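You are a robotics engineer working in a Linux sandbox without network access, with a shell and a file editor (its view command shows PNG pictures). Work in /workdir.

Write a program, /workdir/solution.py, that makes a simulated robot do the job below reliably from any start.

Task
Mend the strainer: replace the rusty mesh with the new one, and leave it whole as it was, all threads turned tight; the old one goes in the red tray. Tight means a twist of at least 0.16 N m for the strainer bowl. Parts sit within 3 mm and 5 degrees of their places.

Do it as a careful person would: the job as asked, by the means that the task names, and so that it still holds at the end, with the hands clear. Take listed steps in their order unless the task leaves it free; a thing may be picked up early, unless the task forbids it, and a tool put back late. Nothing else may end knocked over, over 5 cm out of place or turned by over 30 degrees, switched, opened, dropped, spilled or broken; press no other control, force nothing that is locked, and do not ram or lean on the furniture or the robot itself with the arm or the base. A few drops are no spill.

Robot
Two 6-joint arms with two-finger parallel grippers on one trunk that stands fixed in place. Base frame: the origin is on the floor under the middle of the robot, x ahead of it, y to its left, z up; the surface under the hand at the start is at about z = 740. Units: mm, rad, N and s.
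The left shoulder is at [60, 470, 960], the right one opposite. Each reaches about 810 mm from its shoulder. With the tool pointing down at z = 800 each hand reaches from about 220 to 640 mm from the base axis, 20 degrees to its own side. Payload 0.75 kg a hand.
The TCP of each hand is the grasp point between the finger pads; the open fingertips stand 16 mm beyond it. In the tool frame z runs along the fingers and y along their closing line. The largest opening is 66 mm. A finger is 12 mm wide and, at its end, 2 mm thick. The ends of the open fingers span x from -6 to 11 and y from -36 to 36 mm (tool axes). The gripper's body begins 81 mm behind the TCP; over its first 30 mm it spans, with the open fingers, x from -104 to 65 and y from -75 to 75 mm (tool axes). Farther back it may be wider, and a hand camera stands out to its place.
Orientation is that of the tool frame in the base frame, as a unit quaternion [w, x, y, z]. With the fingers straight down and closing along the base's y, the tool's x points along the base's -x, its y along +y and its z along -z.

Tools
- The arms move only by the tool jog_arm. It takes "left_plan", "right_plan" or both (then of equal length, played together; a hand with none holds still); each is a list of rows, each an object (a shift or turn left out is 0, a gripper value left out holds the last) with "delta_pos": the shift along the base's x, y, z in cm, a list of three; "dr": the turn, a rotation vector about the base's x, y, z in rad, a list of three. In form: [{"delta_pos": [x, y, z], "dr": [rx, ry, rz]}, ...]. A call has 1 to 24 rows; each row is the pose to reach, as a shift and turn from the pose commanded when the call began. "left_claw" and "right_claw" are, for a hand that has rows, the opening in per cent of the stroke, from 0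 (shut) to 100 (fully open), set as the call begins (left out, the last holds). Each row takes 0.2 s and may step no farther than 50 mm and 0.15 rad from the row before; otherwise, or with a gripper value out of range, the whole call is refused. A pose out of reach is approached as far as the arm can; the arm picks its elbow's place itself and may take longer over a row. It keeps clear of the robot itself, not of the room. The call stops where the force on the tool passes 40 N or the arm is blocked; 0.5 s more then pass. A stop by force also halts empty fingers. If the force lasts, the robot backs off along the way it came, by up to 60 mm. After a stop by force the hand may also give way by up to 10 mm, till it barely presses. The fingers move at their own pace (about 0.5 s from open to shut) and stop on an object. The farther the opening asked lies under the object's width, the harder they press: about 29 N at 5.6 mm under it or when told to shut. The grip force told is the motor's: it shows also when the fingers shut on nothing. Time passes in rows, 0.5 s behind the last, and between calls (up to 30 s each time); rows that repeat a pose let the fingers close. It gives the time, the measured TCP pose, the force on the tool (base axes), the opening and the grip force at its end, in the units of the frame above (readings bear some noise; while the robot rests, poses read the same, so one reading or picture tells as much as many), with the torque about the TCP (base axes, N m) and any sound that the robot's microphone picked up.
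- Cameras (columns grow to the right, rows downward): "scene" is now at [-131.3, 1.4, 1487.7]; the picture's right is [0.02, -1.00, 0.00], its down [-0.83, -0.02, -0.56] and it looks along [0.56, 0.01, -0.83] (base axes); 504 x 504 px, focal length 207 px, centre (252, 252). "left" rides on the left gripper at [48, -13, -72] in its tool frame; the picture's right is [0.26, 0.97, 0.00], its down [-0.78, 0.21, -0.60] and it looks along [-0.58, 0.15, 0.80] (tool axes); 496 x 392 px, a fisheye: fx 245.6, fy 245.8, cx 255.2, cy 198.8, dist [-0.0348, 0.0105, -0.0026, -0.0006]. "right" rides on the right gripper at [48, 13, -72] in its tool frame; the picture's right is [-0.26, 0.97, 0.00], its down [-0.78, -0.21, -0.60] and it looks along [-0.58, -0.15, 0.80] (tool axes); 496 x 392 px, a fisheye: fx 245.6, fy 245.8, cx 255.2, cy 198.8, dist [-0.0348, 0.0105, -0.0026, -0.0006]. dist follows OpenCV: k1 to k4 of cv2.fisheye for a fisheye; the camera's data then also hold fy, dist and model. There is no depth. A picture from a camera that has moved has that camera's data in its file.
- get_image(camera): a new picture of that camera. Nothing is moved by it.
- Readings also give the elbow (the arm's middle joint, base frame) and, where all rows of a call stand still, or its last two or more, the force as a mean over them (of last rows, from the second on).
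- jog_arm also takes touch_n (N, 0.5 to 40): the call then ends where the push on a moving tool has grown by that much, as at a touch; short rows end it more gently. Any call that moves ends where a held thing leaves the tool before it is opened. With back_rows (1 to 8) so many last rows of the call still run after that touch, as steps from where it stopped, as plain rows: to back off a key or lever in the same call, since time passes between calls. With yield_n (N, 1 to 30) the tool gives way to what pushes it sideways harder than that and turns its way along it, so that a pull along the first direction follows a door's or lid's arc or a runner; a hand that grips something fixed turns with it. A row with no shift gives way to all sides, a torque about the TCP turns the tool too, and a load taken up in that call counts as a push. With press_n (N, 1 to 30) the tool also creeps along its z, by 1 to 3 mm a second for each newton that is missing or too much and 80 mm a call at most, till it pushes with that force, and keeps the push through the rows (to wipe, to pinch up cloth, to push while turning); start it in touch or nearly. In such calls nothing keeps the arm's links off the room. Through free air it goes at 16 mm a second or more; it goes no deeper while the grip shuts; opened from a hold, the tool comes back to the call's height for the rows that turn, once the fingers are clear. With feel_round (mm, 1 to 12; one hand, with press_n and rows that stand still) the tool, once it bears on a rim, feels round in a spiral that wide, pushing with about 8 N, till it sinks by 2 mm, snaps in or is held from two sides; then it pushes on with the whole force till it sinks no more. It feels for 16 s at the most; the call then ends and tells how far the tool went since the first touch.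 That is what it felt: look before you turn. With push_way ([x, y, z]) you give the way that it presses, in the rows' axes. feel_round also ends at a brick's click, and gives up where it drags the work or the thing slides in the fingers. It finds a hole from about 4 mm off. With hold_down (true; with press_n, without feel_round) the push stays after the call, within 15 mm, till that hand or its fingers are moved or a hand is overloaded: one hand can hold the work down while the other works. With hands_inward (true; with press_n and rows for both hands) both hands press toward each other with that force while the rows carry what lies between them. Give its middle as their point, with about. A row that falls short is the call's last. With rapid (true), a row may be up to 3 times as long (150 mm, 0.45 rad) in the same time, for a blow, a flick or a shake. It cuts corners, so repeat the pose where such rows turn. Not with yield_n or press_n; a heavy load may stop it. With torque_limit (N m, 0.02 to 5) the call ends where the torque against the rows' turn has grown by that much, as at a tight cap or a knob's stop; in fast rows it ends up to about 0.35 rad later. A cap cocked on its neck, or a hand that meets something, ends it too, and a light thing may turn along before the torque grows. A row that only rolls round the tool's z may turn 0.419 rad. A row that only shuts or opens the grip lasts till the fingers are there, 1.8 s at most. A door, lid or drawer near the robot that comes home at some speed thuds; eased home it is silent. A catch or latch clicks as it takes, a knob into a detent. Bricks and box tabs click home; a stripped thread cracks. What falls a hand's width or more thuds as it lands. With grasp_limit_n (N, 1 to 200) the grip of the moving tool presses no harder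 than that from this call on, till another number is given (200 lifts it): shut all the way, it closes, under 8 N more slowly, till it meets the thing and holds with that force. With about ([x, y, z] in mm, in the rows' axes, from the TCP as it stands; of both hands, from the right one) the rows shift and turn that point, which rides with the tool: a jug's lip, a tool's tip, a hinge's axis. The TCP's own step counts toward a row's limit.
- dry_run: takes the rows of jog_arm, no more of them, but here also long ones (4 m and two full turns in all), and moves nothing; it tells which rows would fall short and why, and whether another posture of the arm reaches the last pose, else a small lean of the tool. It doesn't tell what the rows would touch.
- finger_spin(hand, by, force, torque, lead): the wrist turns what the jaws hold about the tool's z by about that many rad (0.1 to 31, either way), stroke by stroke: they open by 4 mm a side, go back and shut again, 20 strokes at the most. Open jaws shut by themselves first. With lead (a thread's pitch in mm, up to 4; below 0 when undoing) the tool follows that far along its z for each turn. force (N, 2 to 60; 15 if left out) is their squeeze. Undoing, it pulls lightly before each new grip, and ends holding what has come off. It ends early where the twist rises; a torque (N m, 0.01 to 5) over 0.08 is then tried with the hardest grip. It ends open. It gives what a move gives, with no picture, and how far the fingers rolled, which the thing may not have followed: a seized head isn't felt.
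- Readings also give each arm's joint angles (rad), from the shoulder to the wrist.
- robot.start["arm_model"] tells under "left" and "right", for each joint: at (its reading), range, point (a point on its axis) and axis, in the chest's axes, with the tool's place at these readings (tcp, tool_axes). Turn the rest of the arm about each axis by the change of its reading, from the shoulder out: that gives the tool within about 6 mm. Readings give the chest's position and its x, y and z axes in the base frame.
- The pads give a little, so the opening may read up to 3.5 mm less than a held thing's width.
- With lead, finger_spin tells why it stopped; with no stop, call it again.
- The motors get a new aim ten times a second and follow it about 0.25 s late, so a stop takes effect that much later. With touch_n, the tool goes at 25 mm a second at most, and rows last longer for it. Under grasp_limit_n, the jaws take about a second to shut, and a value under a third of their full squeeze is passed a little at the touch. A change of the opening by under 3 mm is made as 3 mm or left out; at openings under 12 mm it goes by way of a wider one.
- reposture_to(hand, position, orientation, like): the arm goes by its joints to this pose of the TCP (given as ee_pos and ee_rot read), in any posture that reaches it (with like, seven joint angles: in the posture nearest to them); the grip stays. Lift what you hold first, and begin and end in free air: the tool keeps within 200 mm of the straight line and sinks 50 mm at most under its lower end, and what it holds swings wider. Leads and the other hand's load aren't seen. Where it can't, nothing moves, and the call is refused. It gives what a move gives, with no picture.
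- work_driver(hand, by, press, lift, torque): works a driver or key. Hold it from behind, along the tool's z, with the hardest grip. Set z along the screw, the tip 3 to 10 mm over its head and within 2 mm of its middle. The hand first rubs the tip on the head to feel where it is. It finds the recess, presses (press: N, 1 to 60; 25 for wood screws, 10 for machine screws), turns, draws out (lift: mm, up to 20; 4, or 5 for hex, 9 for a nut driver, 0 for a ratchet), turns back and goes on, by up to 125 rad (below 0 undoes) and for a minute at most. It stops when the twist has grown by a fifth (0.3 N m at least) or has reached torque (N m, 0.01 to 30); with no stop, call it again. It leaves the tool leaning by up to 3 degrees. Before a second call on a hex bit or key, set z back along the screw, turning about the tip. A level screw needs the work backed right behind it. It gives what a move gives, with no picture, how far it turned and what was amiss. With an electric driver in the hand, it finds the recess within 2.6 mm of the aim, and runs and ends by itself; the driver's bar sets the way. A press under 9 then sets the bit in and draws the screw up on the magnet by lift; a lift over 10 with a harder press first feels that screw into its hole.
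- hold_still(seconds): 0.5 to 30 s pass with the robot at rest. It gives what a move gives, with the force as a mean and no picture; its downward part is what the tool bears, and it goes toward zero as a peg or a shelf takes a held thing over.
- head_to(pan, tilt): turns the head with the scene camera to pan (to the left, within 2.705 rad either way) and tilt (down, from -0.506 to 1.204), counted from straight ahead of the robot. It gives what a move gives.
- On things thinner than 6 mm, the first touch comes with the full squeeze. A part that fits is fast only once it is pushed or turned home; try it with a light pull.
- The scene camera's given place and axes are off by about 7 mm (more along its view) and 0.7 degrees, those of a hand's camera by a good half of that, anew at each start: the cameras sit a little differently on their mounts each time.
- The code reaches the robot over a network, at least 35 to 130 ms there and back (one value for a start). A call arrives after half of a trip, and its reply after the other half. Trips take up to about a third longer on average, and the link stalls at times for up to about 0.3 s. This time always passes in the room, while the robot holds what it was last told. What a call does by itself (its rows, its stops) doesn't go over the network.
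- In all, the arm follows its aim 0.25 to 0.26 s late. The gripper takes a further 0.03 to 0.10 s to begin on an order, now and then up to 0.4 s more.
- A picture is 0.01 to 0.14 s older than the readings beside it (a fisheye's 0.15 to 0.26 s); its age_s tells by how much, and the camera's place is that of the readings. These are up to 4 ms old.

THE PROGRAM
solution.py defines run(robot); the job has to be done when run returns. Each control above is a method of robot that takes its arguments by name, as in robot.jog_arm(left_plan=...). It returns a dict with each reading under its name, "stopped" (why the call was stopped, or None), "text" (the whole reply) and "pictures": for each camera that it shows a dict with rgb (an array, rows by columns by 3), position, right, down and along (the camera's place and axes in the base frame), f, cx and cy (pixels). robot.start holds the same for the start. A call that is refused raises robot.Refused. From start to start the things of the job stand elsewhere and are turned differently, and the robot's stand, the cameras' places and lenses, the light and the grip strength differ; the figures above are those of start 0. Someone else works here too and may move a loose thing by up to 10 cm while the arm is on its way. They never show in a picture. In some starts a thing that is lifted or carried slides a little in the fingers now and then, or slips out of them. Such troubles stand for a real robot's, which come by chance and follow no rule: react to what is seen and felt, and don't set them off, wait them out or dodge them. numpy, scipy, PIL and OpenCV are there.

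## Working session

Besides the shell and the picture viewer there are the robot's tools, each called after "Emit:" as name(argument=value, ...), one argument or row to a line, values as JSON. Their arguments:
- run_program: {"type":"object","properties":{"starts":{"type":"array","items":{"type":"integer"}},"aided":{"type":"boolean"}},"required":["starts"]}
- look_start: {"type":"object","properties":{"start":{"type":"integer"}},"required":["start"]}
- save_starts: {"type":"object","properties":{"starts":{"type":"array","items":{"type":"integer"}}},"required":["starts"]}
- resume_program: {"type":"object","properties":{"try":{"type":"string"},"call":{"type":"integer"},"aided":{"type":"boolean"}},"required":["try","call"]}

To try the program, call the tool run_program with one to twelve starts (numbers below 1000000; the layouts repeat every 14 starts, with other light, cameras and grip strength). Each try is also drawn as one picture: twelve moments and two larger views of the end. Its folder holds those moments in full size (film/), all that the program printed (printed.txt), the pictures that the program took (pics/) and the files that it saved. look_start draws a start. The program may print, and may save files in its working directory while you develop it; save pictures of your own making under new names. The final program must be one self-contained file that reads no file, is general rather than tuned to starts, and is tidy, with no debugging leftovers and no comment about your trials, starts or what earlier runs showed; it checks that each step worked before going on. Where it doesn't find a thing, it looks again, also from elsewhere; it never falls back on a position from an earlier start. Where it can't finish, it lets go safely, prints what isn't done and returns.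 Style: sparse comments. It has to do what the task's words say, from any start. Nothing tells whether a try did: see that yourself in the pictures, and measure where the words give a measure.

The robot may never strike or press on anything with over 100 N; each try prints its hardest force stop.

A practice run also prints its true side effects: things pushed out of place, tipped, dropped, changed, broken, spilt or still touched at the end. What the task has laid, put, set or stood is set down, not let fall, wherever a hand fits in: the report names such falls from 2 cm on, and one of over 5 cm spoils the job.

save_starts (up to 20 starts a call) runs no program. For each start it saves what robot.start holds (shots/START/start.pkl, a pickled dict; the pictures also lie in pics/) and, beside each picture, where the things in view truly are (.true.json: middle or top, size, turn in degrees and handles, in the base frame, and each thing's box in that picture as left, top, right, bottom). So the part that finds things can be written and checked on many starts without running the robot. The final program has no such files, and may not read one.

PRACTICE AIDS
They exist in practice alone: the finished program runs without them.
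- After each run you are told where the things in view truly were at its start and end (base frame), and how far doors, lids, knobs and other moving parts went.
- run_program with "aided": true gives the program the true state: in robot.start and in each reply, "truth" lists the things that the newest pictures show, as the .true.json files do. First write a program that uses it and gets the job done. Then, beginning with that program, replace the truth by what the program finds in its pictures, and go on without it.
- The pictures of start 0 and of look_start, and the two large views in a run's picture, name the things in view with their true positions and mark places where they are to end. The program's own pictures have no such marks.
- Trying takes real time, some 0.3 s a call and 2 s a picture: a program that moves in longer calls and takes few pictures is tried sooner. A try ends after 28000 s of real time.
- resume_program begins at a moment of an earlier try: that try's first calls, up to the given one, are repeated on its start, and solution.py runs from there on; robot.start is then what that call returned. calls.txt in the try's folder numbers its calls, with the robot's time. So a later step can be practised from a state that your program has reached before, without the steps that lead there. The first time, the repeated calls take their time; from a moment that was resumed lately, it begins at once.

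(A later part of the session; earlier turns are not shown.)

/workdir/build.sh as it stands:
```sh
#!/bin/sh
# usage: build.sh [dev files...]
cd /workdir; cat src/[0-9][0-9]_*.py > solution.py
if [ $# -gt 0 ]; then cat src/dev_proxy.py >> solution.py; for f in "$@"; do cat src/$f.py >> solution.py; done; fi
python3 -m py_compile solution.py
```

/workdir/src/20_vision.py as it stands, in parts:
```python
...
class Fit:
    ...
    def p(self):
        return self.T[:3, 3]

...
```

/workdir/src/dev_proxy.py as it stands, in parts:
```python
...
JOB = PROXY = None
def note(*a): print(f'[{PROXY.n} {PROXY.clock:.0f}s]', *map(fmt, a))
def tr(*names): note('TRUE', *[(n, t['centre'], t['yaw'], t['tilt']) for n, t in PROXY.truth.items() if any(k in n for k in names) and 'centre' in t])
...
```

Emit:
resume_program(
  try="022_start5",
  call=48,
  aided=true,
)

```text
start 5: the program ran to its end; ended at 175 s after 73 calls; force stops 0; side effects: none; picture: runs/023_start5/film.png
truly, at the start (base frame, mm): strainer head middle [359.0, -150.0, 799.0], turned -45.0 degrees; new mesh middle [373.0, 214.0, 774.0], turned 71.0 degrees; strainer cover middle [359.0, -150.0, 856.0], turned -45.0 degrees; scrap top [403.0, -370.0, 744.0], turned -100.0 degrees; red tray middle [403.0, -370.0, 755.0], turned -100.0 degrees; strainer board middle [462.0, 190.0, 744.0], turned -80.0 degrees
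truly, at the end (base frame, mm): strainer head middle [359.0, -150.0, 799.0], turned -45.0 degrees; new mesh middle [405.0, 1.0, 766.0], turned 55.0 degrees; strainer bowl middle [359.0, -150.0, 845.0], turned -45.0 degrees; strainer cover middle [567.0, -286.0, 798.0], turned -73.0 degrees; rusty mesh middle [359.0, -150.0, 824.0], turned -45.0 degrees; scrap top [403.0, -370.0, 744.0], turned -100.0 degrees; red tray middle [403.0, -370.0, 755.0], turned -100.0 degrees; leaflet middle [755.0, -126.0, 873.0], turned -90.0 degrees; strainer board middle [462.0, 190.0, 744.0], turned -80.0 degrees; purple towel middle [611.0, 468.0, 768.0], its own corners [[577.0, 507.0, 775.0], [549.0, 437.0, 803.0], [700.0, 412.0, 786.0], [702.0, 532.0, 757.0]], 19% lying open; green linen box middle [610.0, 470.0, 775.0], turned -90.0 degrees; teal t-shirt middle [790.0, -563.0, 770.0], its own corners (two of the hem, then the upper outer ends) [[736.0, -579.0, 741.0], [748.0, -517.0, 741.0], [772.0, -467.0, 741.0], [835.0, -581.0, 741.0]], the middle of its top edge [778.0, -512.0, 773.0], 21% lying open
39s] pull 1 3.19
[91 140s] pull 2 6.29
[92 140s] held [ 30.3   0.7 118.8] [-15.2  -0.4 -55.2] 0.726
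[92 140s] head [ 364.4 -157.1  741. ] [ 0.3 -0.1 57.3] 0.76 8
[92 140s] rel cover [ 1.3  0.8 64.9] [ 0.4 -1. ]
[93 142s] lag [-0.1 -0.1  1.7] 20.2 (0.1 0.8 -7.1)
[94 142s] held [ 30.4   0.7 118.8] [-15.3  -0.4 -55.2] 0.731
[94 142s] head [ 364.8 -157.2  740.2] [ 0.1  0.  57.3] 0.744 8
[94 142s] rel cover [ 0.4  1.1 71.8] [ 0.8 -0.9]
[95 144s] lag [-0.4 -0.2  1.2] 20.2 (0.2 2.1 -6.8)
[96 144s] held [ 30.4   0.8 118.9] [-15.3  -0.4 -55.2] 0.715
[96 144s] head [ 365.  -157.3  738.7] [-0.2  0.1 57.3] 0.725 8
[96 144s] rel cover [ 0.5  1.8 81.7] [ 0.7 -1.3]
[97 146s] lag [-1.1  0.9  2. ] 20.2 (2.2 0.7 -6)
[98 146s] held [ 30.4   0.8 118.8] [-15.3  -0.4 -55.2] 0.724
[98 146s] head [ 365.4 -157.5  739.3] [-0.2  0.3 57.3] 0.739 8
[98 146s] rel cover [ 0.2  0.1 88.4] [ 0.6 -0.9]
[99 148s] lag [-1.  -0.6  0.1] 20.2 (2.9 1.8 -6.1)
[100 148s] held [ 30.3   0.8 118.8] [-15.2  -0.4 -55.2] 0.738
[100 148s] head [ 365.9 -157.   739.3] [-0.2  0.  57.3] 0.736 8
[100 148s] rel cover [ 1.   1.1 98.2] [ 0.3 -0.9]
[101 150s] lag [-0.3  0.1  0.7] 20.2 (1 1.8 -6.7)
[102 150s] held [ 30.4   0.9 118.8] [-15.3  -0.5 -55.2] 0.729
[102 150s] head [ 365.8 -157.3  739.2] [-0.4  0.5 57.3] 0.747 8
[102 150s] rel cover [ -0.1   1.9 105.7] [ 0.4 -1.1]
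[103 151s] lag [-0.9  0.2  1.1] 20.2 (0.3 0.9 -5.7)
[104 151s] held [ 30.2   0.8 118.8] [-15.2  -0.4 -55.3] 0.726
[104 151s] head [ 365.4 -157.2  738.6] [-0.2  0.9 57.3] 0.745 8
[104 151s] rel cover [  0.    0.8 113.8] [ 0.5 -1.1]
[105 153s] lag [-1.   0.6  1.2] 20.2 (2.4 1.2 -6.8)
[106 153s] held [ 30.    0.7 118.9] [-15.1  -0.4 -55.3] 0.715
[106 153s] head [ 365.7 -157.6  739. ] [-0.1  0.9 57.3] 0.755 8
[106 153s] rel cover [  0.    0.8 121.2] [ 0.4 -1. ]
[107 155s] lag [-1.   0.5  1.5] 20.2 (1.7 1.5 -6.3)
[108 155s] held [ 30.1   0.7 118.9] [-15.1  -0.4 -55.3] 0.711
[108 155s] head [ 365.5 -157.9  738.5] [ 0.   1.2 57.3] 0.754 8
[108 155s] rel cover [ -0.    0.9 129.4] [ 0.6 -1. ]
[109 157s] lag [-0.4  0.3  1. ] 20.2 (2.2 0.8 -5.9)
[110 157s] held [ 30.1   0.7 119. ] [-15.1  -0.4 -55.3] 0.727
[110 157s] head [ 365.6 -157.6  738.3] [-0.   1.  57.3] 0.762 8
[110 157s] rel cover [ -0.4   1.5 137.9] [ 0.4 -1.1]
[111 160s] park [ 570. -300.  740.] 0
[113 164s] held [ 30.4   0.6 119.1] [-15.3  -0.4 -55.2] 0.682
[115 168s] down 0 1.97
[116 169s] down 3 0.815
[117 171s] down 6 3.07
[121 175s] cover [ 570.9 -297.4  737. ] [-0.1  0.1 57.3] 0.729 0.711
```

```bash
cd /workdir && sed -n 8,62p runs/023_start5/printed.txt | grep -v -E '\] (head|align)'
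```

```text
[62 108s] gripped 20.2
[63 108s] held [ 28.4  -0.1 119.4] [-14.    0.  -55.6] 0.738
[63 108s] held [ 28.4  -0.  119.3] [-14.    0.  -55.6] 0.735
[63 108s] rel cover [ 0.4  0.1 58. ] [-0.2  0.1]
[64 110s] pull 1 0.19
[65 112s] pull 2 0.176
[66 113s] !! {'heard': 'pop'}
[66 113s] pull 3 6.82
[67 113s] held [ 34.3  -0.3 117.7] [-17.1   0.2 -54.7] 0.729
[67 113s] rel cover [-1.  -0.1 64.8] [2.1 0.1]
[68 115s] lag [-0.2  0.2 -0. ] 20.2 (0 0.6 -6.1)
[69 115s] held [ 33.9  -0.2 117.8] [-16.9   0.1 -54.7] 0.719
[69 115s] rel cover [-0.6 -0.2 71.8] [ 2. -0.]
[70 117s] lag [0.2 0.7 1. ] 20.2 (1.2 0.7 -7.3)
[71 117s] held [ 33.3  -0.3 118.1] [-16.6   0.1 -54.9] 0.722
[71 117s] rel cover [-1.7  0.6 81. ] [ 1.7 -0. ]
[72 119s] lag [-0.1  0.5  0.3] 20.2 (1.2 0.4 -7.1)
[73 119s] held [ 32.9  -0.2 118.2] [-16.4   0.1 -54.9] 0.721
[73 119s] rel cover [-1.5  0.4 88.8] [ 1.6 -0.1]
[74 121s] lag [-0.3  0.6  0.6] 20.2 (1.1 1 -6.7)
[75 121s] held [ 32.6  -0.2 118.2] [-16.2   0.1 -55. ] 0.722
[75 121s] rel cover [-1.4  0.5 97.2] [1.4 0. ]
[76 123s] lag [0.  1.  1.8] 20.2 (2 1.3 -7.2)
[77 123s] held [ 31.7  -0.1 118.5] [-15.7   0.1 -55.1] 0.724
[77 123s] rel cover [ -1.3   0.6 104. ] [ 0.8 -0. ]
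[78 125s] !! {'stopped': 'stopped in row 4 (right hand): the held thing left the tool; the commanded pose is now the measured one'}
While cover: the right arm was stopped: stopped in row 4 (right hand): the held thing left the tool; the commanded pose is now the measured one.
[81 128s] seated [-0.1 -1.2  2.3] 0.797 0.767
[88 137s] gripped 20.2
[89 137s] held [ 27.5   0.8 119.7] [-13.8  -0.4 -55.6] 0.722
[89 137s] held [ 27.5   0.8 119.7] [-13.8  -0.4 -55.6] 0.721
[89 137s] rel cover [ 0.8 -0.6 58.1] [-0.1 -0.5]
[90 139s] pull 1 3.19
[91 140s] pull 2 6.29
[92 140s] held [ 30.3   0.7 118.8] [-15.2  -0.4 -55.2] 0.726
[92 140s] rel cover [ 1.3  0.8 64.9] [ 0.4 -1. ]
[93 142s] lag [-0.1 -0.1  1.7] 20.2 (0.1 0.8 -7.1)
[94 142s] held [ 30.4   0.7 118.8] [-15.3  -0.4 -55.2] 0.731
```

```bash
cd /workdir; ./build.sh none; cat > tools/p.sh <<'E'
#!/bin/sh
# usage: p.sh run [from-line]
grep -v -E '\] (head|align|held|view|screw|TRUE|down|press|pull) ' /workdir/runs/$1/printed.txt | tail -n +${2:-1}
E
chmod +x tools/p.sh
```

```text
(no output)
```

Emit:
run_program(
  starts=[5],
  aided=true,
)

```text
start 5: the program ran to its end; ended at 610 s after 437 calls; force stops 0; side effects: none; picture: runs/024_start5/film.png
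truly, at the start (base frame, mm): strainer head middle [359.0, -150.0, 799.0], turned -45.0 degrees; new mesh middle [373.0, 214.0, 774.0], turned 71.0 degrees; strainer cover middle [359.0, -150.0, 856.0], turned -45.0 degrees; scrap top [403.0, -370.0, 744.0], turned -100.0 degrees; red tray middle [403.0, -370.0, 755.0], turned -100.0 degrees; strainer board middle [462.0, 190.0, 744.0], turned -80.0 degrees
truly, at the end (base frame, mm): strainer head middle [357.0, -152.0, 799.0], turned -45.0 degrees; new mesh middle [358.0, -152.0, 824.0], turned 45.0 degrees; strainer cover middle [357.0, -152.0, 856.0], turned -45.0 degrees; rusty mesh middle [401.0, -371.0, 770.0], turned -76.0 degrees; scrap top [403.0, -370.0, 744.0], turned -100.0 degrees; red tray middle [403.0, -370.0, 755.0], turned -100.0 degrees; strainer board middle [462.0, 190.0, 744.0], turned -80.0 degrees; purple towel middle [611.0, 468.0, 768.0], its own corners [[577.0, 507.0, 775.0], [549.0, 437.0, 803.0], [700.0, 412.0, 786.0], [702.0, 532.0, 757.0]], 19% lying open; green linen box middle [610.0, 470.0, 775.0], turned -90.0 degrees
10.7] 0.527
[395 559s] cover [ 570.9 -300.1  737.3] [-0.1  0.1 57.3] 0.649 0.62
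[395 559s] align [-1.6 -1.3 -0.8] 0.396
[397 561s] cover [ 571.  -299.6  737.5] [-0.1 -0.  57.3] 0.67 0.64
[397 561s] align [1.7 0.9 0.6] 0.878
[399 562s] cover [ 571.  -300.   737.1] [-0.1  0.  57.3] 0.658 0.618
[399 562s] align [-0.5 -1.2 -0.4] 0.202
[401 564s] cover [ 571.2 -299.7  737. ] [-0.1  0.  57.3] 0.673 0.635
[401 564s] align [-2.4 -1.1 -0.2] 0.693
[403 565s] cover [ 570.9 -300.2  737.4] [-0.1  0.1 57.3] 0.661 0.628
[403 565s] align [-0.5 -0.7  1. ] 0.188
[405 568s] gripped 20.2
[406 568s] held [ 35.1  -0.5 116.2] [-17.1   0.2 -54.7] 0.675
[410 575s] held [ 34.9  -0.4 116.3] [-17.1   0.2 -54.7] 0.715
[410 575s] head [ 364.9 -158.7  737.8] [-0.1  1.1 57.3] 0.781 8
[410 575s] rel cover [ -4.3   3.4 163.5] [0.6 0.7]
[410 575s] align [ 5.1  4.  -0.5] 0.3
[412 578s] held [ 35.   -0.3 116.2] [-17.2   0.2 -54.7] 0.726
[412 578s] head [ 364.7 -158.3  736.9] [-0.2  0.4 57.3] 0.759 8
[412 578s] rel cover [  0.4   1.7 163.7] [0.7 0.8]
[412 578s] align [ 0.5 -0.2 -0.7] 0.689
[414 580s] held [ 34.9  -0.4 116.3] [-17.1   0.2 -54.7] 0.728
[414 580s] head [ 365.1 -158.3  738.5] [-0.3  0.4 57.3] 0.745 8
[414 580s] rel cover [  0.6   2.1 136.4] [0.2 0.6]
[414 580s] align [ 0.3 -1.   0.9] 0.358
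[416 582s] held [ 35.1  -0.4 116.3] [-17.2   0.2 -54.7] 0.724
[416 582s] head [ 364.4 -158.9  737.5] [ 0.1  0.7 57.3] 0.748 8
[416 582s] rel cover [  1.7   1.1 131.2] [0.3 0.6]
[418 584s] held [ 35.   -0.3 116.2] [-17.1   0.2 -54.7] 0.727
[418 584s] head [ 364.3 -159.5  738.1] [-0.   0.9 57.3] 0.737 8
[418 584s] rel cover [  2.2   0.8 127.7] [0.4 0.7]
[420 586s] held [ 34.9  -0.4 116.2] [-17.1   0.2 -54.7] 0.726
[420 586s] head [ 363.9 -159.5  737.6] [ 0.1  0.8 57.3] 0.742 8
[420 586s] rel cover [  1.7   1.7 124.5] [0.3 0.6]
[422 590s] held [ 37.5  -0.3 115.5] [-18.5   0.2 -54.2] 0.738
[422 590s] head [ 363.8 -158.9  739.5] [-0.   0.9 57.3] 0.746 8
[422 590s] rel cover [-0.5 -0.1 59.6] [1.6 0.4]
[423 592s] press 5 59.4
[424 593s] press 7.5 59.3
[425 594s] press 10 58.8
[426 595s] !! {'heard': 'snap'}
[426 595s] press 12.5 58.2
[430 600s] head [ 363.9 -158.9  739.6] [-0.1  0.1 57.3] 0.785 8
[430 600s] TRUE (strainer head (357.0 -152.0 799.0) -45 0)
[430 600s] ===== checking the work
[433 603s] head [ 364.7 -157.6  740.3] [-0.2 -0.1 57.3] 0.77 8
[436 608s] rusty mesh [ 403.  -379.3  744.6] [-0.   0.3 57.3] 0.812 0.782
[437 610s] TRUE (strainer head (357.0 -152.0 799.0) -45 0)
[437 610s] ===== end
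```

```bash
cd /workdir && grep -v -E '\] (head|align|held|view|TRUE) ' runs/024_start5/printed.txt | cut -c1-150
```

```text
[0 0s] ===== finding the strainer
[4 7s] survey ([ 365.9 -156.2  737.3] 0.79) ([ 402.1 -369.1  742.5] 0.673)
[4 7s] ===== sighting it with the left hand
[13 26s] calibrated [ 0.   6.7 -1.8 35.7 -2.5 12.3] [11.7  0.7  5. ] [ 354.2 -156.8  740.4]
[13 26s] ===== sighting it with the right hand
[23 48s] calibrated [  0.   20.7   0.9 -48.3 -18.8  56.4] [-1.  -1.7  7.6] [ 366.9 -154.4  740.5]
[23 48s] ===== fetching the new mesh
[27 55s] search new mesh [360. 230. 740.] [385.  207.4 745.2] [0. 0. 1.] 0.673
[30 61s] search new mesh [385.1 207.7 771.4] [382.5 210.6 750. ] [ 0. -0.  1.] 0.822
[30 61s] bring 1 left 0.25
[33 69s] new mesh [382.3 210.5 751.1] [-0.2 -0.3 57.3] 0.856 0.83
[35 71s] new mesh [382.1 210.5 751.1] [-0.2  0.  57.3] 0.792 0.762
[37 74s] gripped 28.4
[39 76s] !! {'stopped': 'stopped in row 6 (left hand): the held thing left the tool; the commanded pose is now the measured one'}
While fetching the new mesh: the left arm was stopped: stopped in row 6 (left hand): the held thing left the tool; the commanded pose is now the measu
[44 84s] search new mesh [380.5 210.  806.2] [381.1 207.1 747.3] [-0.  0.  1.] 0.702
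[47 90s] search new mesh [381.  207.3 773.5] [380.1 208.  749.7] [-0.  0.  1.] 0.79
[47 90s] bring 1 left 0.25
[50 98s] new mesh [379.9 208.7 750.6] [-0.2 -0.3 57.3] 0.805 0.781
[52 101s] new mesh [379.9 208.5 751.1] [-0.2  0.1 57.3] 0.762 0.739
[54 104s] gripped 28.2
[56 106s] park [410.   0. 740.] 0
[60 114s] down 0 1.45
[61 116s] down 3 4.35
[65 120s] new mesh [414.6  -0.8 742. ] [-0.2 -0.1 57.3] 0.772 0.743
[65 120s] ===== taking off the cover
[75 135s] gripped 20.2
[76 135s] rel cover [ 0.5 -0.1 58.1] [-0.   0.1]
[77 137s] pull 1 0.0901
[78 138s] !! {'heard': 'pop'}
[78 138s] pull 2 3.81
[79 140s] pull 3 6.96
[80 140s] rel cover [-1.4  0.3 65.9] [2.6 0.3]
[82 146s] park [ 570. -300.  740.] 0
[86 155s] down 0 -0.161
[87 156s] down 3 0.335
[88 157s] down 6 3.05
[92 162s] cover [ 571.6 -300.4  736.7] [-0.   0.2 57.3] 0.762 0.744
[92 162s] ===== taking off the bowl
[104 180s] loosen 0.07
[105 184s] stroke 0.06 [ 363.9 -157.9  857.3]
[111 196s] stroke 0.03 [ 365.3 -157.4  858.7]
[123 213s] stroke -0.01 [ 362.2 -158.8  855.9]
[129 225s] stroke -0 [ 360.6 -160.7  855.3]
[144 246s] gripped 48.8
[145 246s] rel bowl [-0.9  0.5 65.3] [ 0.4 -0.1]
[146 248s] pull 1 7.81
[147 248s] rel bowl [-2.3  0.4 73.2] [ 0.7 -0. ]
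[148 252s] park [ 290. -280.  740.] 0
[152 260s] down 0 2.59
[156 265s] bowl [ 290.9 -278.9  742.5] [ 1.  -0.1 57.3] 0.785 0.749
[156 265s] ===== taking off the keeper
[165 276s] gripped 16.9
[166 276s] rel keeper [  0.6   0.4 110.2] [ 1.2 -1.1]
[167 278s] pull 1 0.452
[168 279s] !! {'heard': 'pop'}
[168 279s] pull 2 3.66
[169 280s] pull 3 13.5
[170 280s] rel keeper [  6.5   0.3 123.2] [ 3.  -1.7]
[171 282s] park [530. -80. 740.] 0
[175 291s] down 0 -1.47
[176 292s] down 3 -0.39
[177 293s] down 6 2.7
[181 297s] keeper [530.3 -78.7 736.5] [-0.2 -0.4 57.3] 0.861 0.842
[181 297s] ===== putting the rusty mesh in the tray
[190 309s] gripped 28.8
[191 309s] rel rusty mesh [ 0.7 -0.1 58.4] [-0. -0.]
[192 311s] pull 1 7.92
[193 311s] rel rusty mesh [-0.6 -0.1 66.1] [0.2 0.1]
[197 320s] tray [ 401.7 -377.8  742.9] 0.603
[201 326s] down 0 0.593
[202 328s] down 3 3.6
[206 333s] rusty mesh [ 402.3 -379.1  744.7] [ 0.1  0.2 57.3] 0.779 0.738
[206 333s] ===== putting on the new mesh
[209 339s] new mesh [414.4  -5.2 737.3] [-0.3 -0.  57.3] 0.853 0.851
[211 341s] new mesh [414.2  -5.5 737.7] [-0.1  0.1 57.3] 0.854 0.838
[213 344s] new mesh [413.6  -5.6 738. ] [-0.1  0.1 57.3] 0.755 0.727
[215 345s] new mesh [413.7  -5.5 737.8] [-0.1  0.1 57.3] 0.75 0.69
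[217 348s] gripped 28.8
[222 354s] rel new mesh [ -0.6   1.2 132. ] [0.2 0.3]
[224 357s] rel new mesh [ 2.2 -2.6 73. ] [-0.   0.5]
[226 359s] rel new mesh [-2.5  2.7 72.8] [0.1 0.4]
[228 361s] rel new mesh [ 2.  -0.3 75.5] [-0.5  0.5]
[230 362s] rel new mesh [ 0.6  0.7 74.6] [0.2 0.2]
[232 365s] rel new mesh [ 0.4  0.3 65.3] [0.9 0.1]
[234 367s] rel new mesh [-0.3 -0.3 61.4] [1.  0.4]
[236 368s] rel new mesh [ 0.6 -0.2 58.9] [0.1 0.3]
[240 373s] ===== pressing on the keeper
[243 378s] keeper [530.2 -78.9 736.2] [ 0.3  0.2 57.3] 0.83 0.787
[245 380s] keeper [530.4 -79.  736.4] [-0.  -0.2 57.3] 0.85 0.809
[247 382s] keeper [530.  -79.1 736.7] [ 0.2 -0.  57.3] 0.828 0.795
[249 384s] gripped 16.9
[254 392s] rel keeper [ -0.    0.1 132.5] [ 0.1 -0.8]
[256 394s] rel keeper [ -0.3  -0.7 125.4] [ 0.4 -0.1]
[258 396s] rel keeper [  0.3  -0.2 117. ] [0.7 0.1]
[260 398s] rel keeper [  0.2  -0.1 114.6] [1.1 0.1]
[262 400s] rel keeper [ -0.1  -0.1 112.4] [1.2 0.2]
[264 401s] rel keeper [ -0.2   0.2 111.9] [2.  0.6]
[265 403s] press 5 111.8
[266 404s] press 7.5 111.7
[267 405s] press 10 111.5
[268 406s] press 12.5 111.5
[269 408s] press 15 111.4
[270 409s] press 17.5 111.3
[271 410s] !! {'heard': 'snap'}
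[271 410s] press 20 110.8
[275 415s] ===== screwing on the bowl
[278 420s] bowl [ 293.  -278.4  741.5] [-0.1 -0.3 57.3] 0.801 0.77
[280 423s] bowl [ 290.9 -279.   742.3] [ 0.5 -0.1 57.3] 0.671 0.622
[282 424s] bowl [ 290.7 -279.4  742.4] [ 0.7 -0.  57.3] 0.678 0.633
[284 426s] bowl [ 290.4 -279.2  742.4] [ 0.7 -0.1 57.3] 0.692 0.648
[286 429s] gripped 48.8
[291 436s] rel bowl [ -1.3   0.4 139.9] [0.2 0.8]
[293 439s] rel bowl [ 3.   0.3 71.2] [-0.2  0.1]
[295 441s] rel bowl [ 1.5  0.2 72.6] [0.9 0.3]
[297 443s] rel bowl [ 0.1  0.4 65.2] [ 0.5 -0.2]
[299 445s] rel bowl [ 0.2  0.4 65.2] [ 0.4 -0.2]
[318 469s] screw 0.89 0.04 0.01
[319 471s] screw 1.79 0.08 0.0124
[320 472s] screw 2.69 0.05 0.0128
[321 473s] screw 3.59 0.05 0.013
[322 474s] screw 4.49 0.12 0.00732
[323 476s] screw 5.4 -0.04 0.00136
[324 477s] screw 5.62 0.07 0.0118
[337 492s] screw 6.51 0.1 0.00991
[338 493s] screw 7.4 0.14 0.0167
[339 495s] screw 8.3 0.09 0.0186
[340 496s] screw 9.2 0.07 0.019
[341 497s] screw 10.1 0.1 0.0198
[342 498s] screw 11 0.06 0.01
[343 499s] screw 11.3 0.16 0.00897
[354 513s] screw 12.2 0.1 0.014
[355 514s] screw 13.1 0.1 0.0135
[356 515s] screw 14 0.09 0.0148
[357 517s] screw 14.9 0.02 0.0165
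[358 518s] screw 15.8 0.11 0.0123
[359 519s] screw 16.7 0.1 0.011
[360 520s] screw 16.9 0 0.00984
[369 531s] screw 17.8 0.04 0.00745
[370 532s] screw 17.9 0.12 0.0137
[371 533s] screw 18 0.08 0.00883
[372 534s] screw 18.2 0.07 0.00648
[373 535s] screw 18.3 0.05 0.00822
[374 536s] screw 18.4 0.06 0.0128
[375 536s] screw 18.5 0.13 0.0204
[376 537s] screw 18.6 0.16 0.0254
[377 538s] screw 18.6 0.34 0.0373
[378 539s] screw 18.7 0.34 0.0406
[379 540s] screw 18.7 0.36 0.0377
[380 541s] screw 18.7 0.34 0.0376
[381 542s] screw 18.8 0.29 0.0347
[382 542s] screw 18.8 0.41 0.0466
[383 543s] screw 18.8 0.38 0.0494
[384 544s] screw 18.8 0.36 0.044
[385 545s] screw 18.9 0.3 0.0368
[386 546s] screw 18.9 0.51 0.0604
[390 552s] ===== pressing on the cover
[393 556s] cover [ 571.5 -299.7  736.7] [ 0.1  0.1 57.3] 0.727 0.696
[395 559s] cover [ 570.9 -300.1  737.3] [-0.1  0.1 57.3] 0.649 0.62
[397 561s] cover [ 571.  -299.6  737.5] [-0.1 -0.  57.3] 0.67 0.64
[399 562s] cover [ 571.  -300.   737.1] [-0.1  0.  57.3] 0.658 0.618
[401 564s] cover [ 571.2 -299.7  737. ] [-0.1  0.  57.3] 0.673 0.635
[403 565s] cover [ 570.9 -300.2  737.4] [-0.1  0.1 57.3] 0.661 0.628
[405 568s] gripped 20.2
[410 575s] rel cover [ -4.3   3.4 163.5] [0.6 0.7]
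[412 578s] rel cover [  0.4   1.7 163.7] [0.7 0.8]
[414 580s] rel cover [  0.6   2.1 136.4] [0.2 0.6]
[416 582s] rel cover [  1.7   1.1 131.2] [0.3 0.6]
[418 584s] rel cover [  2.2   0.8 127.7] [0.4 0.7]
[420 586s] rel cover [  1.7   1.7 124.5] [0.3 0.6]
[422 590s] rel cover [-0.5 -0.1 59.6] [1.6 0.4]
[423 592s] press 5 59.4
[424 593s] press 7.5 59.3
[425 594s] press 10 58.8
[426 595s] !! {'heard': 'snap'}
[426 595s] press 12.5 58.2
[430 600s] ===== checking the work
[436 608s] rusty mesh [ 403.  -379.3  744.6] [-0.   0.3 57.3] 0.812 0.782
[437 610s] ===== end
```

View /workdir/runs/024_start5/film.png

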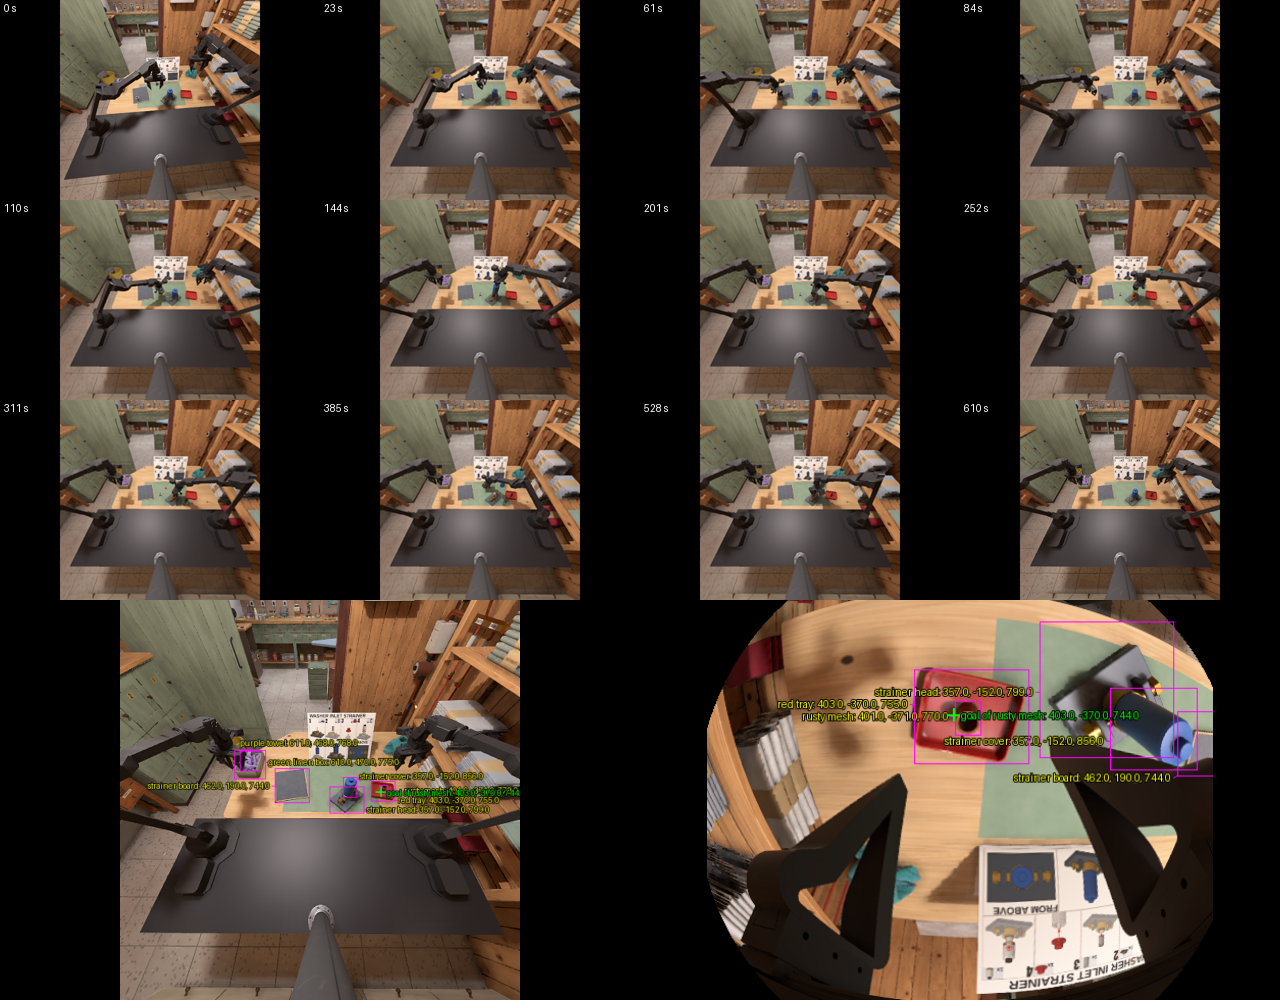

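```bash
cd /workdir; mkdir -p keep; cp -r src keep/src_024; python3 - <<'E'
p='src/dev_proxy.py'; s=open(p).read()
s=s.replace("def note(*a): print(f'[{PROXY.n} {PROXY.clock:.0f}s]', *map(fmt, a))","""import builtins
def note(*a):
    with open('notes.txt', 'a') as f: builtins.print(f'[{PROXY.n} {PROXY.clock:.0f}s]', *map(fmt, a), file=f)
def print(*a): note('>>>', *a); builtins.print(f'[{PROXY.n}]', ' '.join(map(str, a))[:130])""")
open(p,'w').write(s)
E
sed -i 's/printed.txt/notes.txt/' tools/p.sh; ./build.sh none; df -h /workdir | tail -1; du -sh runs runs/024_start5
```

```text
/dev/vda        252G  2.2G   79G   3% /
693M	runs
```

Emit:
run_program(
  starts=[3,7,0,1],
  aided=true,
)

```text
start 3: the program ran to its end; ended at 477 s after 235 calls; force stops 0; side effects: wf mesh on the floor; picture: runs/025_start3/film.png
truly, at the start (base frame, mm): strainer head middle [392.0, -11.0, 799.0], turned -121.0 degrees; new mesh middle [288.0, 210.0, 754.0], turned -82.0 degrees; strainer cover middle [392.0, -11.0, 856.0], turned -121.0 degrees; scrap top [351.0, -342.0, 744.0], turned -57.0 degrees; strainer board middle [438.0, 260.0, 744.0], turned -82.0 degrees; red tray middle [351.0, -342.0, 755.0], turned -57.0 degrees
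truly, at the end (base frame, mm): strainer head middle [392.0, -11.0, 799.0], turned -121.0 degrees; strainer cover middle [392.0, -11.0, 856.0], turned -121.0 degrees; scrap top [351.0, -342.0, 744.0], turned -57.0 degrees; strainer board middle [438.0, 260.0, 744.0], turned -82.0 degrees; red tray middle [351.0, -342.0, 755.0], turned -57.0 degrees; purple towel middle [611.0, 518.0, 768.0], its own corners [[577.0, 557.0, 775.0], [549.0, 487.0, 803.0], [700.0, 462.0, 786.0], [702.0, 582.0, 757.0]], 19% lying open; green linen box middle [610.0, 520.0, 775.0], turned -90.0 degrees; banded pack of pillowcases middle [378.0, -786.0, 967.0], turned 179.0 degrees; banded pack of pillowcases middle [378.0, -786.0, 932.0], turned -178.0 degrees; banded pack of pillowcases middle [377.0, -786.0, 897.0], turned -178.0 degrees
[48] While fetching the new mesh: the left arm cannot reach [273. 106. 805.].
[60] While fetching the new mesh: the new mesh is not where it was.
[115] While fetching the new mesh: the new mesh is nowhere in sight.
[178] While fetching the new mesh: the new mesh is not where it was.
[229] While fetching the new mesh: the new mesh is nowhere in sight.
[235] NOT DONE fetching the new mesh

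start 7: the program ran to its end; ended at 908 s after 712 calls; force stops 0; side effects: none; picture: runs/025_start7/film.png
truly, at the start (base frame, mm): strainer head middle [493.0, -66.0, 799.0], turned -149.0 degrees; new mesh middle [424.0, 264.0, 774.0], turned -14.0 degrees; strainer cover middle [493.0, -66.0, 856.0], turned -149.0 degrees; scrap top [384.0, -363.0, 744.0], turned -111.0 degrees; strainer board middle [476.0, 253.0, 744.0], turned -75.0 degrees; red tray middle [384.0, -363.0, 755.0], turned -111.0 degrees
truly, at the end (base frame, mm): strainer head middle [478.0, -71.0, 799.0], turned -144.0 degrees; new mesh middle [478.0, -71.0, 824.0], turned -54.0 degrees; strainer cover middle [478.0, -71.0, 856.0], turned -147.0 degrees; rusty mesh middle [384.0, -362.0, 770.0], turned -173.0 degrees; scrap top [384.0, -363.0, 744.0], turned -111.0 degrees; red tray middle [384.0, -363.0, 755.0], turned -111.0 degrees; strainer board middle [476.0, 253.0, 744.0], turned -75.0 degrees; purple towel middle [611.0, 518.0, 768.0], its own corners [[577.0, 557.0, 775.0], [549.0, 487.0, 803.0], [700.0, 462.0, 786.0], [702.0, 582.0, 757.0]], 19% lying open; green linen box middle [610.0, 520.0, 775.0], turned -90.0 degrees; banded pack of pillowcases middle [378.0, -786.0, 967.0], turned 179.0 degrees; banded pack of pillowcases middle [378.0, -786.0, 932.0], turned -178.0 degrees; banded pack of pillowcases middle [377.0, -786.0, 897.0], turned -178.0 degrees
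[358] While pressing on the keeper: the keeper does not go on.
[448] While pressing on the keeper: the keeper does not go on.

start 0: the program ran to its end; ended at 686 s after 495 calls; force stops 0; side effects: none; picture: runs/025_start0/film.png
truly, at the start (base frame, mm): strainer head middle [438.0, -96.0, 799.0], turned -75.0 degrees; new mesh middle [422.0, 277.0, 774.0], turned 112.0 degrees; strainer cover middle [438.0, -96.0, 856.0], turned -75.0 degrees; scrap top [426.0, -339.0, 744.0], turned -69.0 degrees; strainer board middle [460.0, 268.0, 744.0], turned -100.0 degrees; red tray middle [426.0, -339.0, 755.0], turned -69.0 degrees
truly, at the end (base frame, mm): strainer head middle [398.0, -111.0, 799.0], turned -49.0 degrees; new mesh middle [399.0, -111.0, 824.0], turned 69.0 degrees; strainer cover middle [398.0, -111.0, 856.0], turned -73.0 degrees; rusty mesh middle [427.0, -340.0, 770.0], turned -80.0 degrees; scrap top [427.0, -339.0, 744.0], turned -69.0 degrees; red tray middle [427.0, -339.0, 755.0], turned -69.0 degrees; strainer board middle [460.0, 268.0, 744.0], turned -100.0 degrees; purple towel middle [661.0, 519.0, 768.0], its own corners [[627.0, 558.0, 775.0], [599.0, 487.0, 803.0], [750.0, 463.0, 786.0], [752.0, 583.0, 757.0]], 19% lying open; green linen box middle [660.0, 520.0, 775.0], turned -90.0 degrees; banded pack of pillowcases middle [428.0, -786.0, 967.0], turned 179.0 degrees; banded pack of pillowcases middle [428.0, -786.0, 932.0], turned -178.0 degrees; banded pack of pillowcases middle [428.0, -786.0, 897.0], turned -178.0 degrees
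[136] While taking off the bowl: the bowl does not come off.
[154] While taking off the bowl: the right arm was stopped: stopped in row 10 (right hand): the held thing left the tool; the commanded 
[159] While taking off the bowl: the strainer is not where it was.

start 1: the program ran to its end; ended at 706 s after 563 calls; force stops 0; side effects: none; picture: runs/025_start1/film.png
truly, at the start (base frame, mm): strainer head middle [497.0, -147.0, 799.0], turned -165.0 degrees; new mesh middle [519.0, 122.0, 774.0], turned 180.0 degrees; strainer cover middle [497.0, -147.0, 856.0], turned -165.0 degrees; scrap top [419.0, -397.0, 744.0], turned -71.0 degrees; red tray middle [419.0, -397.0, 755.0], turned -71.0 degrees; strainer board middle [500.0, 189.0, 744.0], turned -89.0 degrees
truly, at the end (base frame, mm): strainer head middle [493.0, -144.0, 799.0], turned -162.0 degrees; new mesh middle [493.0, -144.0, 824.0], turned 143.0 degrees; mesh keeper middle [377.0, -35.0, 748.0], turned -143.0 degrees; strainer bowl middle [358.0, -251.0, 786.0], turned 32.0 degrees; strainer cover middle [578.0, -309.0, 798.0], turned 177.0 degrees; rusty mesh middle [420.0, -399.0, 770.0], turned 173.0 degrees; scrap top [420.0, -397.0, 744.0], turned -71.0 degrees; red tray middle [420.0, -397.0, 755.0], turned -71.0 degrees; strainer board middle [500.0, 189.0, 744.0], turned -89.0 degrees; purple towel middle [661.0, 469.0, 768.0], its own corners [[627.0, 508.0, 775.0], [599.0, 437.0, 803.0], [750.0, 413.0, 786.0], [752.0, 533.0, 757.0]], 19% lying open; green linen box middle [660.0, 470.0, 775.0], turned -90.0 degrees
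[147] While taking off the keeper: the fingers missed the keeper.
[362] While pressing on the keeper: the keeper does not go on.
[391] While pressing on the keeper: the fingers missed the keeper.
[457] While pressing on the keeper: the keeper does not go on.
[535] While pressing on the keeper: the keeper does not go on.
[560] While pressing on the keeper: the fingers missed the keeper.
[563] NOT DONE pressing on the keeper
```

```bash
cd /workdir; sed -n '/taking off the bowl/,/taking off the keeper/p' runs/025_start0/notes.txt | grep -v -E '\] (align|held)' | cut -c1-140 | head -70
```

```text
[80 127s] ===== taking off the bowl
[83 132s] head [ 436.3 -107.8  738.8] [-0.4  0.7 57.3] 0.698 8
[85 134s] head [ 436.3 -107.5  738.7] [-0.4  0.5 57.3] 0.703 8
[89 140s] head [ 433.4 -107.5  740. ] [ 0.1 -0.5 57.3] 0.645 8
[91 141s] head [ 433.7 -107.7  741.3] [ 0.1 -0.  57.3] 0.628 8
[93 143s] head [ 433.6 -107.7  741.3] [ 0.1 -0.1 57.3] 0.632 8
[96 147s] loosen 0.15
[97 151s] stroke 0.05 [ 434.1 -107.4  859.9]
[100 156s] head [ 434.5 -107.7  742.8] [-0.4 -0.  57.3] 0.641 8
[103 163s] stroke 0.02 [ 435.4 -107.   861.8]
[106 168s] head [ 435.  -107.2  743. ] [-0.6 -0.3 57.3] 0.61 8
[108 169s] head [ 434.3 -107.1  740.5] [-0.3 -1.  57.3] 0.588 8
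[110 170s] head [ 434.6 -107.2  743.1] [-0.5 -0.4 57.3] 0.608 8
[113 178s] stroke 0.04 [ 432.6 -107.9  861. ]
[116 183s] head [ 435.2 -106.9  742.5] [-0.7 -0.9 57.3] 0.581 8
[119 190s] stroke -0.03 [ 433.1 -108.   860.8]
[126 199s] head [ 436.4 -107.2  738.5] [-0.7  0.4 57.3] 0.636 8
[128 201s] head [ 436.4 -106.9  738.4] [-0.6  0.2 57.3] 0.638 8
[130 204s] head [ 435.4 -106.5  741.1] [-0.3 -0.1 57.3] 0.611 8
[132 206s] gripped 48.8
[133 206s] head [ 436.  -106.7  741.3] [-0.3  0.2 57.3] 0.601 8
[133 206s] rel bowl [ 3.6  0.5 55.2] [-3.2  0.9]
[134 208s] pull 1 3.35
[135 210s] pull 2 6.66
[136 210s] head [ 435.8 -107.4  740.3] [-0.5  0.9 57.3] 0.654 8
[136 210s] rel bowl [ 1.3 -0.2 64.3] [-4.6  1.8]
[136 210s] >>> While taking off the bowl: the bowl does not come off.
[144 220s] head [ 435.5 -107.   743.1] [ 0.1  0.3 57.3] 0.624 8
[148 227s] head [ 433.8 -106.7  740.6] [-0.2 -1.2 57.3] 0.606 8
[150 229s] head [ 434.5 -107.5  741.6] [-0.4 -0.9 57.3] 0.604 8
[153 233s] loosen 0.86
[154 236s] !! {'stopped': 'stopped in row 10 (right hand): the held thing left the tool; the commanded pose is now the measured one'}
[154 236s] >>> While taking off the bowl: the right arm was stopped: stopped in row 10 (right hand): the held thing left the tool; the comma
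[159 244s] head [ 394.7 -120.4  724.2] [ 0.6  0.1 57.3] 0.394 130
[159 244s] >>> While taking off the bowl: the strainer is not where it was.
[164 251s] survey ([ 396.  -121.6  735.9] 0.798) ([ 412.9 -332.   737.2] 0.753)
[167 270s] head [ 395.3 -122.5  740.5] [ 0.3  0.8 57.3] 0.704 8
[171 277s] head [ 394.1 -123.7  739.2] [-0.5  0.5 57.3] 0.649 8
[173 278s] head [ 393.7 -123.1  738.7] [ 0.5  0.4 57.3] 0.629 8
[175 280s] head [ 394.2 -123.7  739.3] [-0.3  0.4 57.3] 0.646 8
[177 281s] head [ 393.3 -123.2  738.6] [ 0.5  0.4 57.3] 0.63 8
[180 286s] loosen 0.08
[181 290s] stroke -0.04 [ 393.9 -121.1  858. ]
[184 295s] head [ 393.4 -122.8  740. ] [ 0.1 -0.5 57.3] 0.617 8
[187 302s] stroke 0.02 [ 394.7 -121.5  860.5]
[190 306s] head [ 394.3 -123.3  739.6] [-0.3  0.2 57.3] 0.645 8
[192 307s] head [ 393.6 -123.6  739. ] [ 0.5  0.4 57.3] 0.632 8
[195 314s] stroke -0 [ 395.3 -120.7  861.4]
[198 319s] head [ 394.  -123.6  739.5] [-0.4  0.3 57.3] 0.634 8
[200 321s] head [ 393.6 -123.6  739.2] [ 0.5  0.3 57.3] 0.64 8
[202 322s] head [ 393.3 -122.9  739.7] [ 0.4 -0.5 57.3] 0.639 8
[205 329s] stroke 0.05 [ 394.4 -121.8  859.9]
[212 339s] head [ 396.8 -121.7  739.2] [-0.8 -0.  57.3] 0.637 8
[214 342s] head [ 395.5 -122.   741.7] [ 0.1  0.3 57.3] 0.609 8
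[216 345s] gripped 49
[217 345s] head [ 394.7 -122.   741.6] [ 0.9  0.  57.3] 0.618 8
[217 345s] rel bowl [-0.5 -0.4 64.2] [ 0.7 -0.1]
[218 347s] pull 1 7.11
[219 347s] head [ 395.1 -122.   741.1] [ 0.1  0.5 57.3] 0.696 8
[219 347s] rel bowl [-0.5  0.1 71.8] [ 1. -0.]
[220 350s] park [ 610. -420.  740.] 0
[224 359s] down 0 1.15
[225 361s] down 3 4.3
[229 365s] bowl [ 610.  -418.   740.2] [ 0.2 -0.2 57.3] 0.732 0.691
[229 365s] TRUE (strainer head (398.0 -111.0 799.0) -50 0)
[229 365s] ===== taking off the keeper
```

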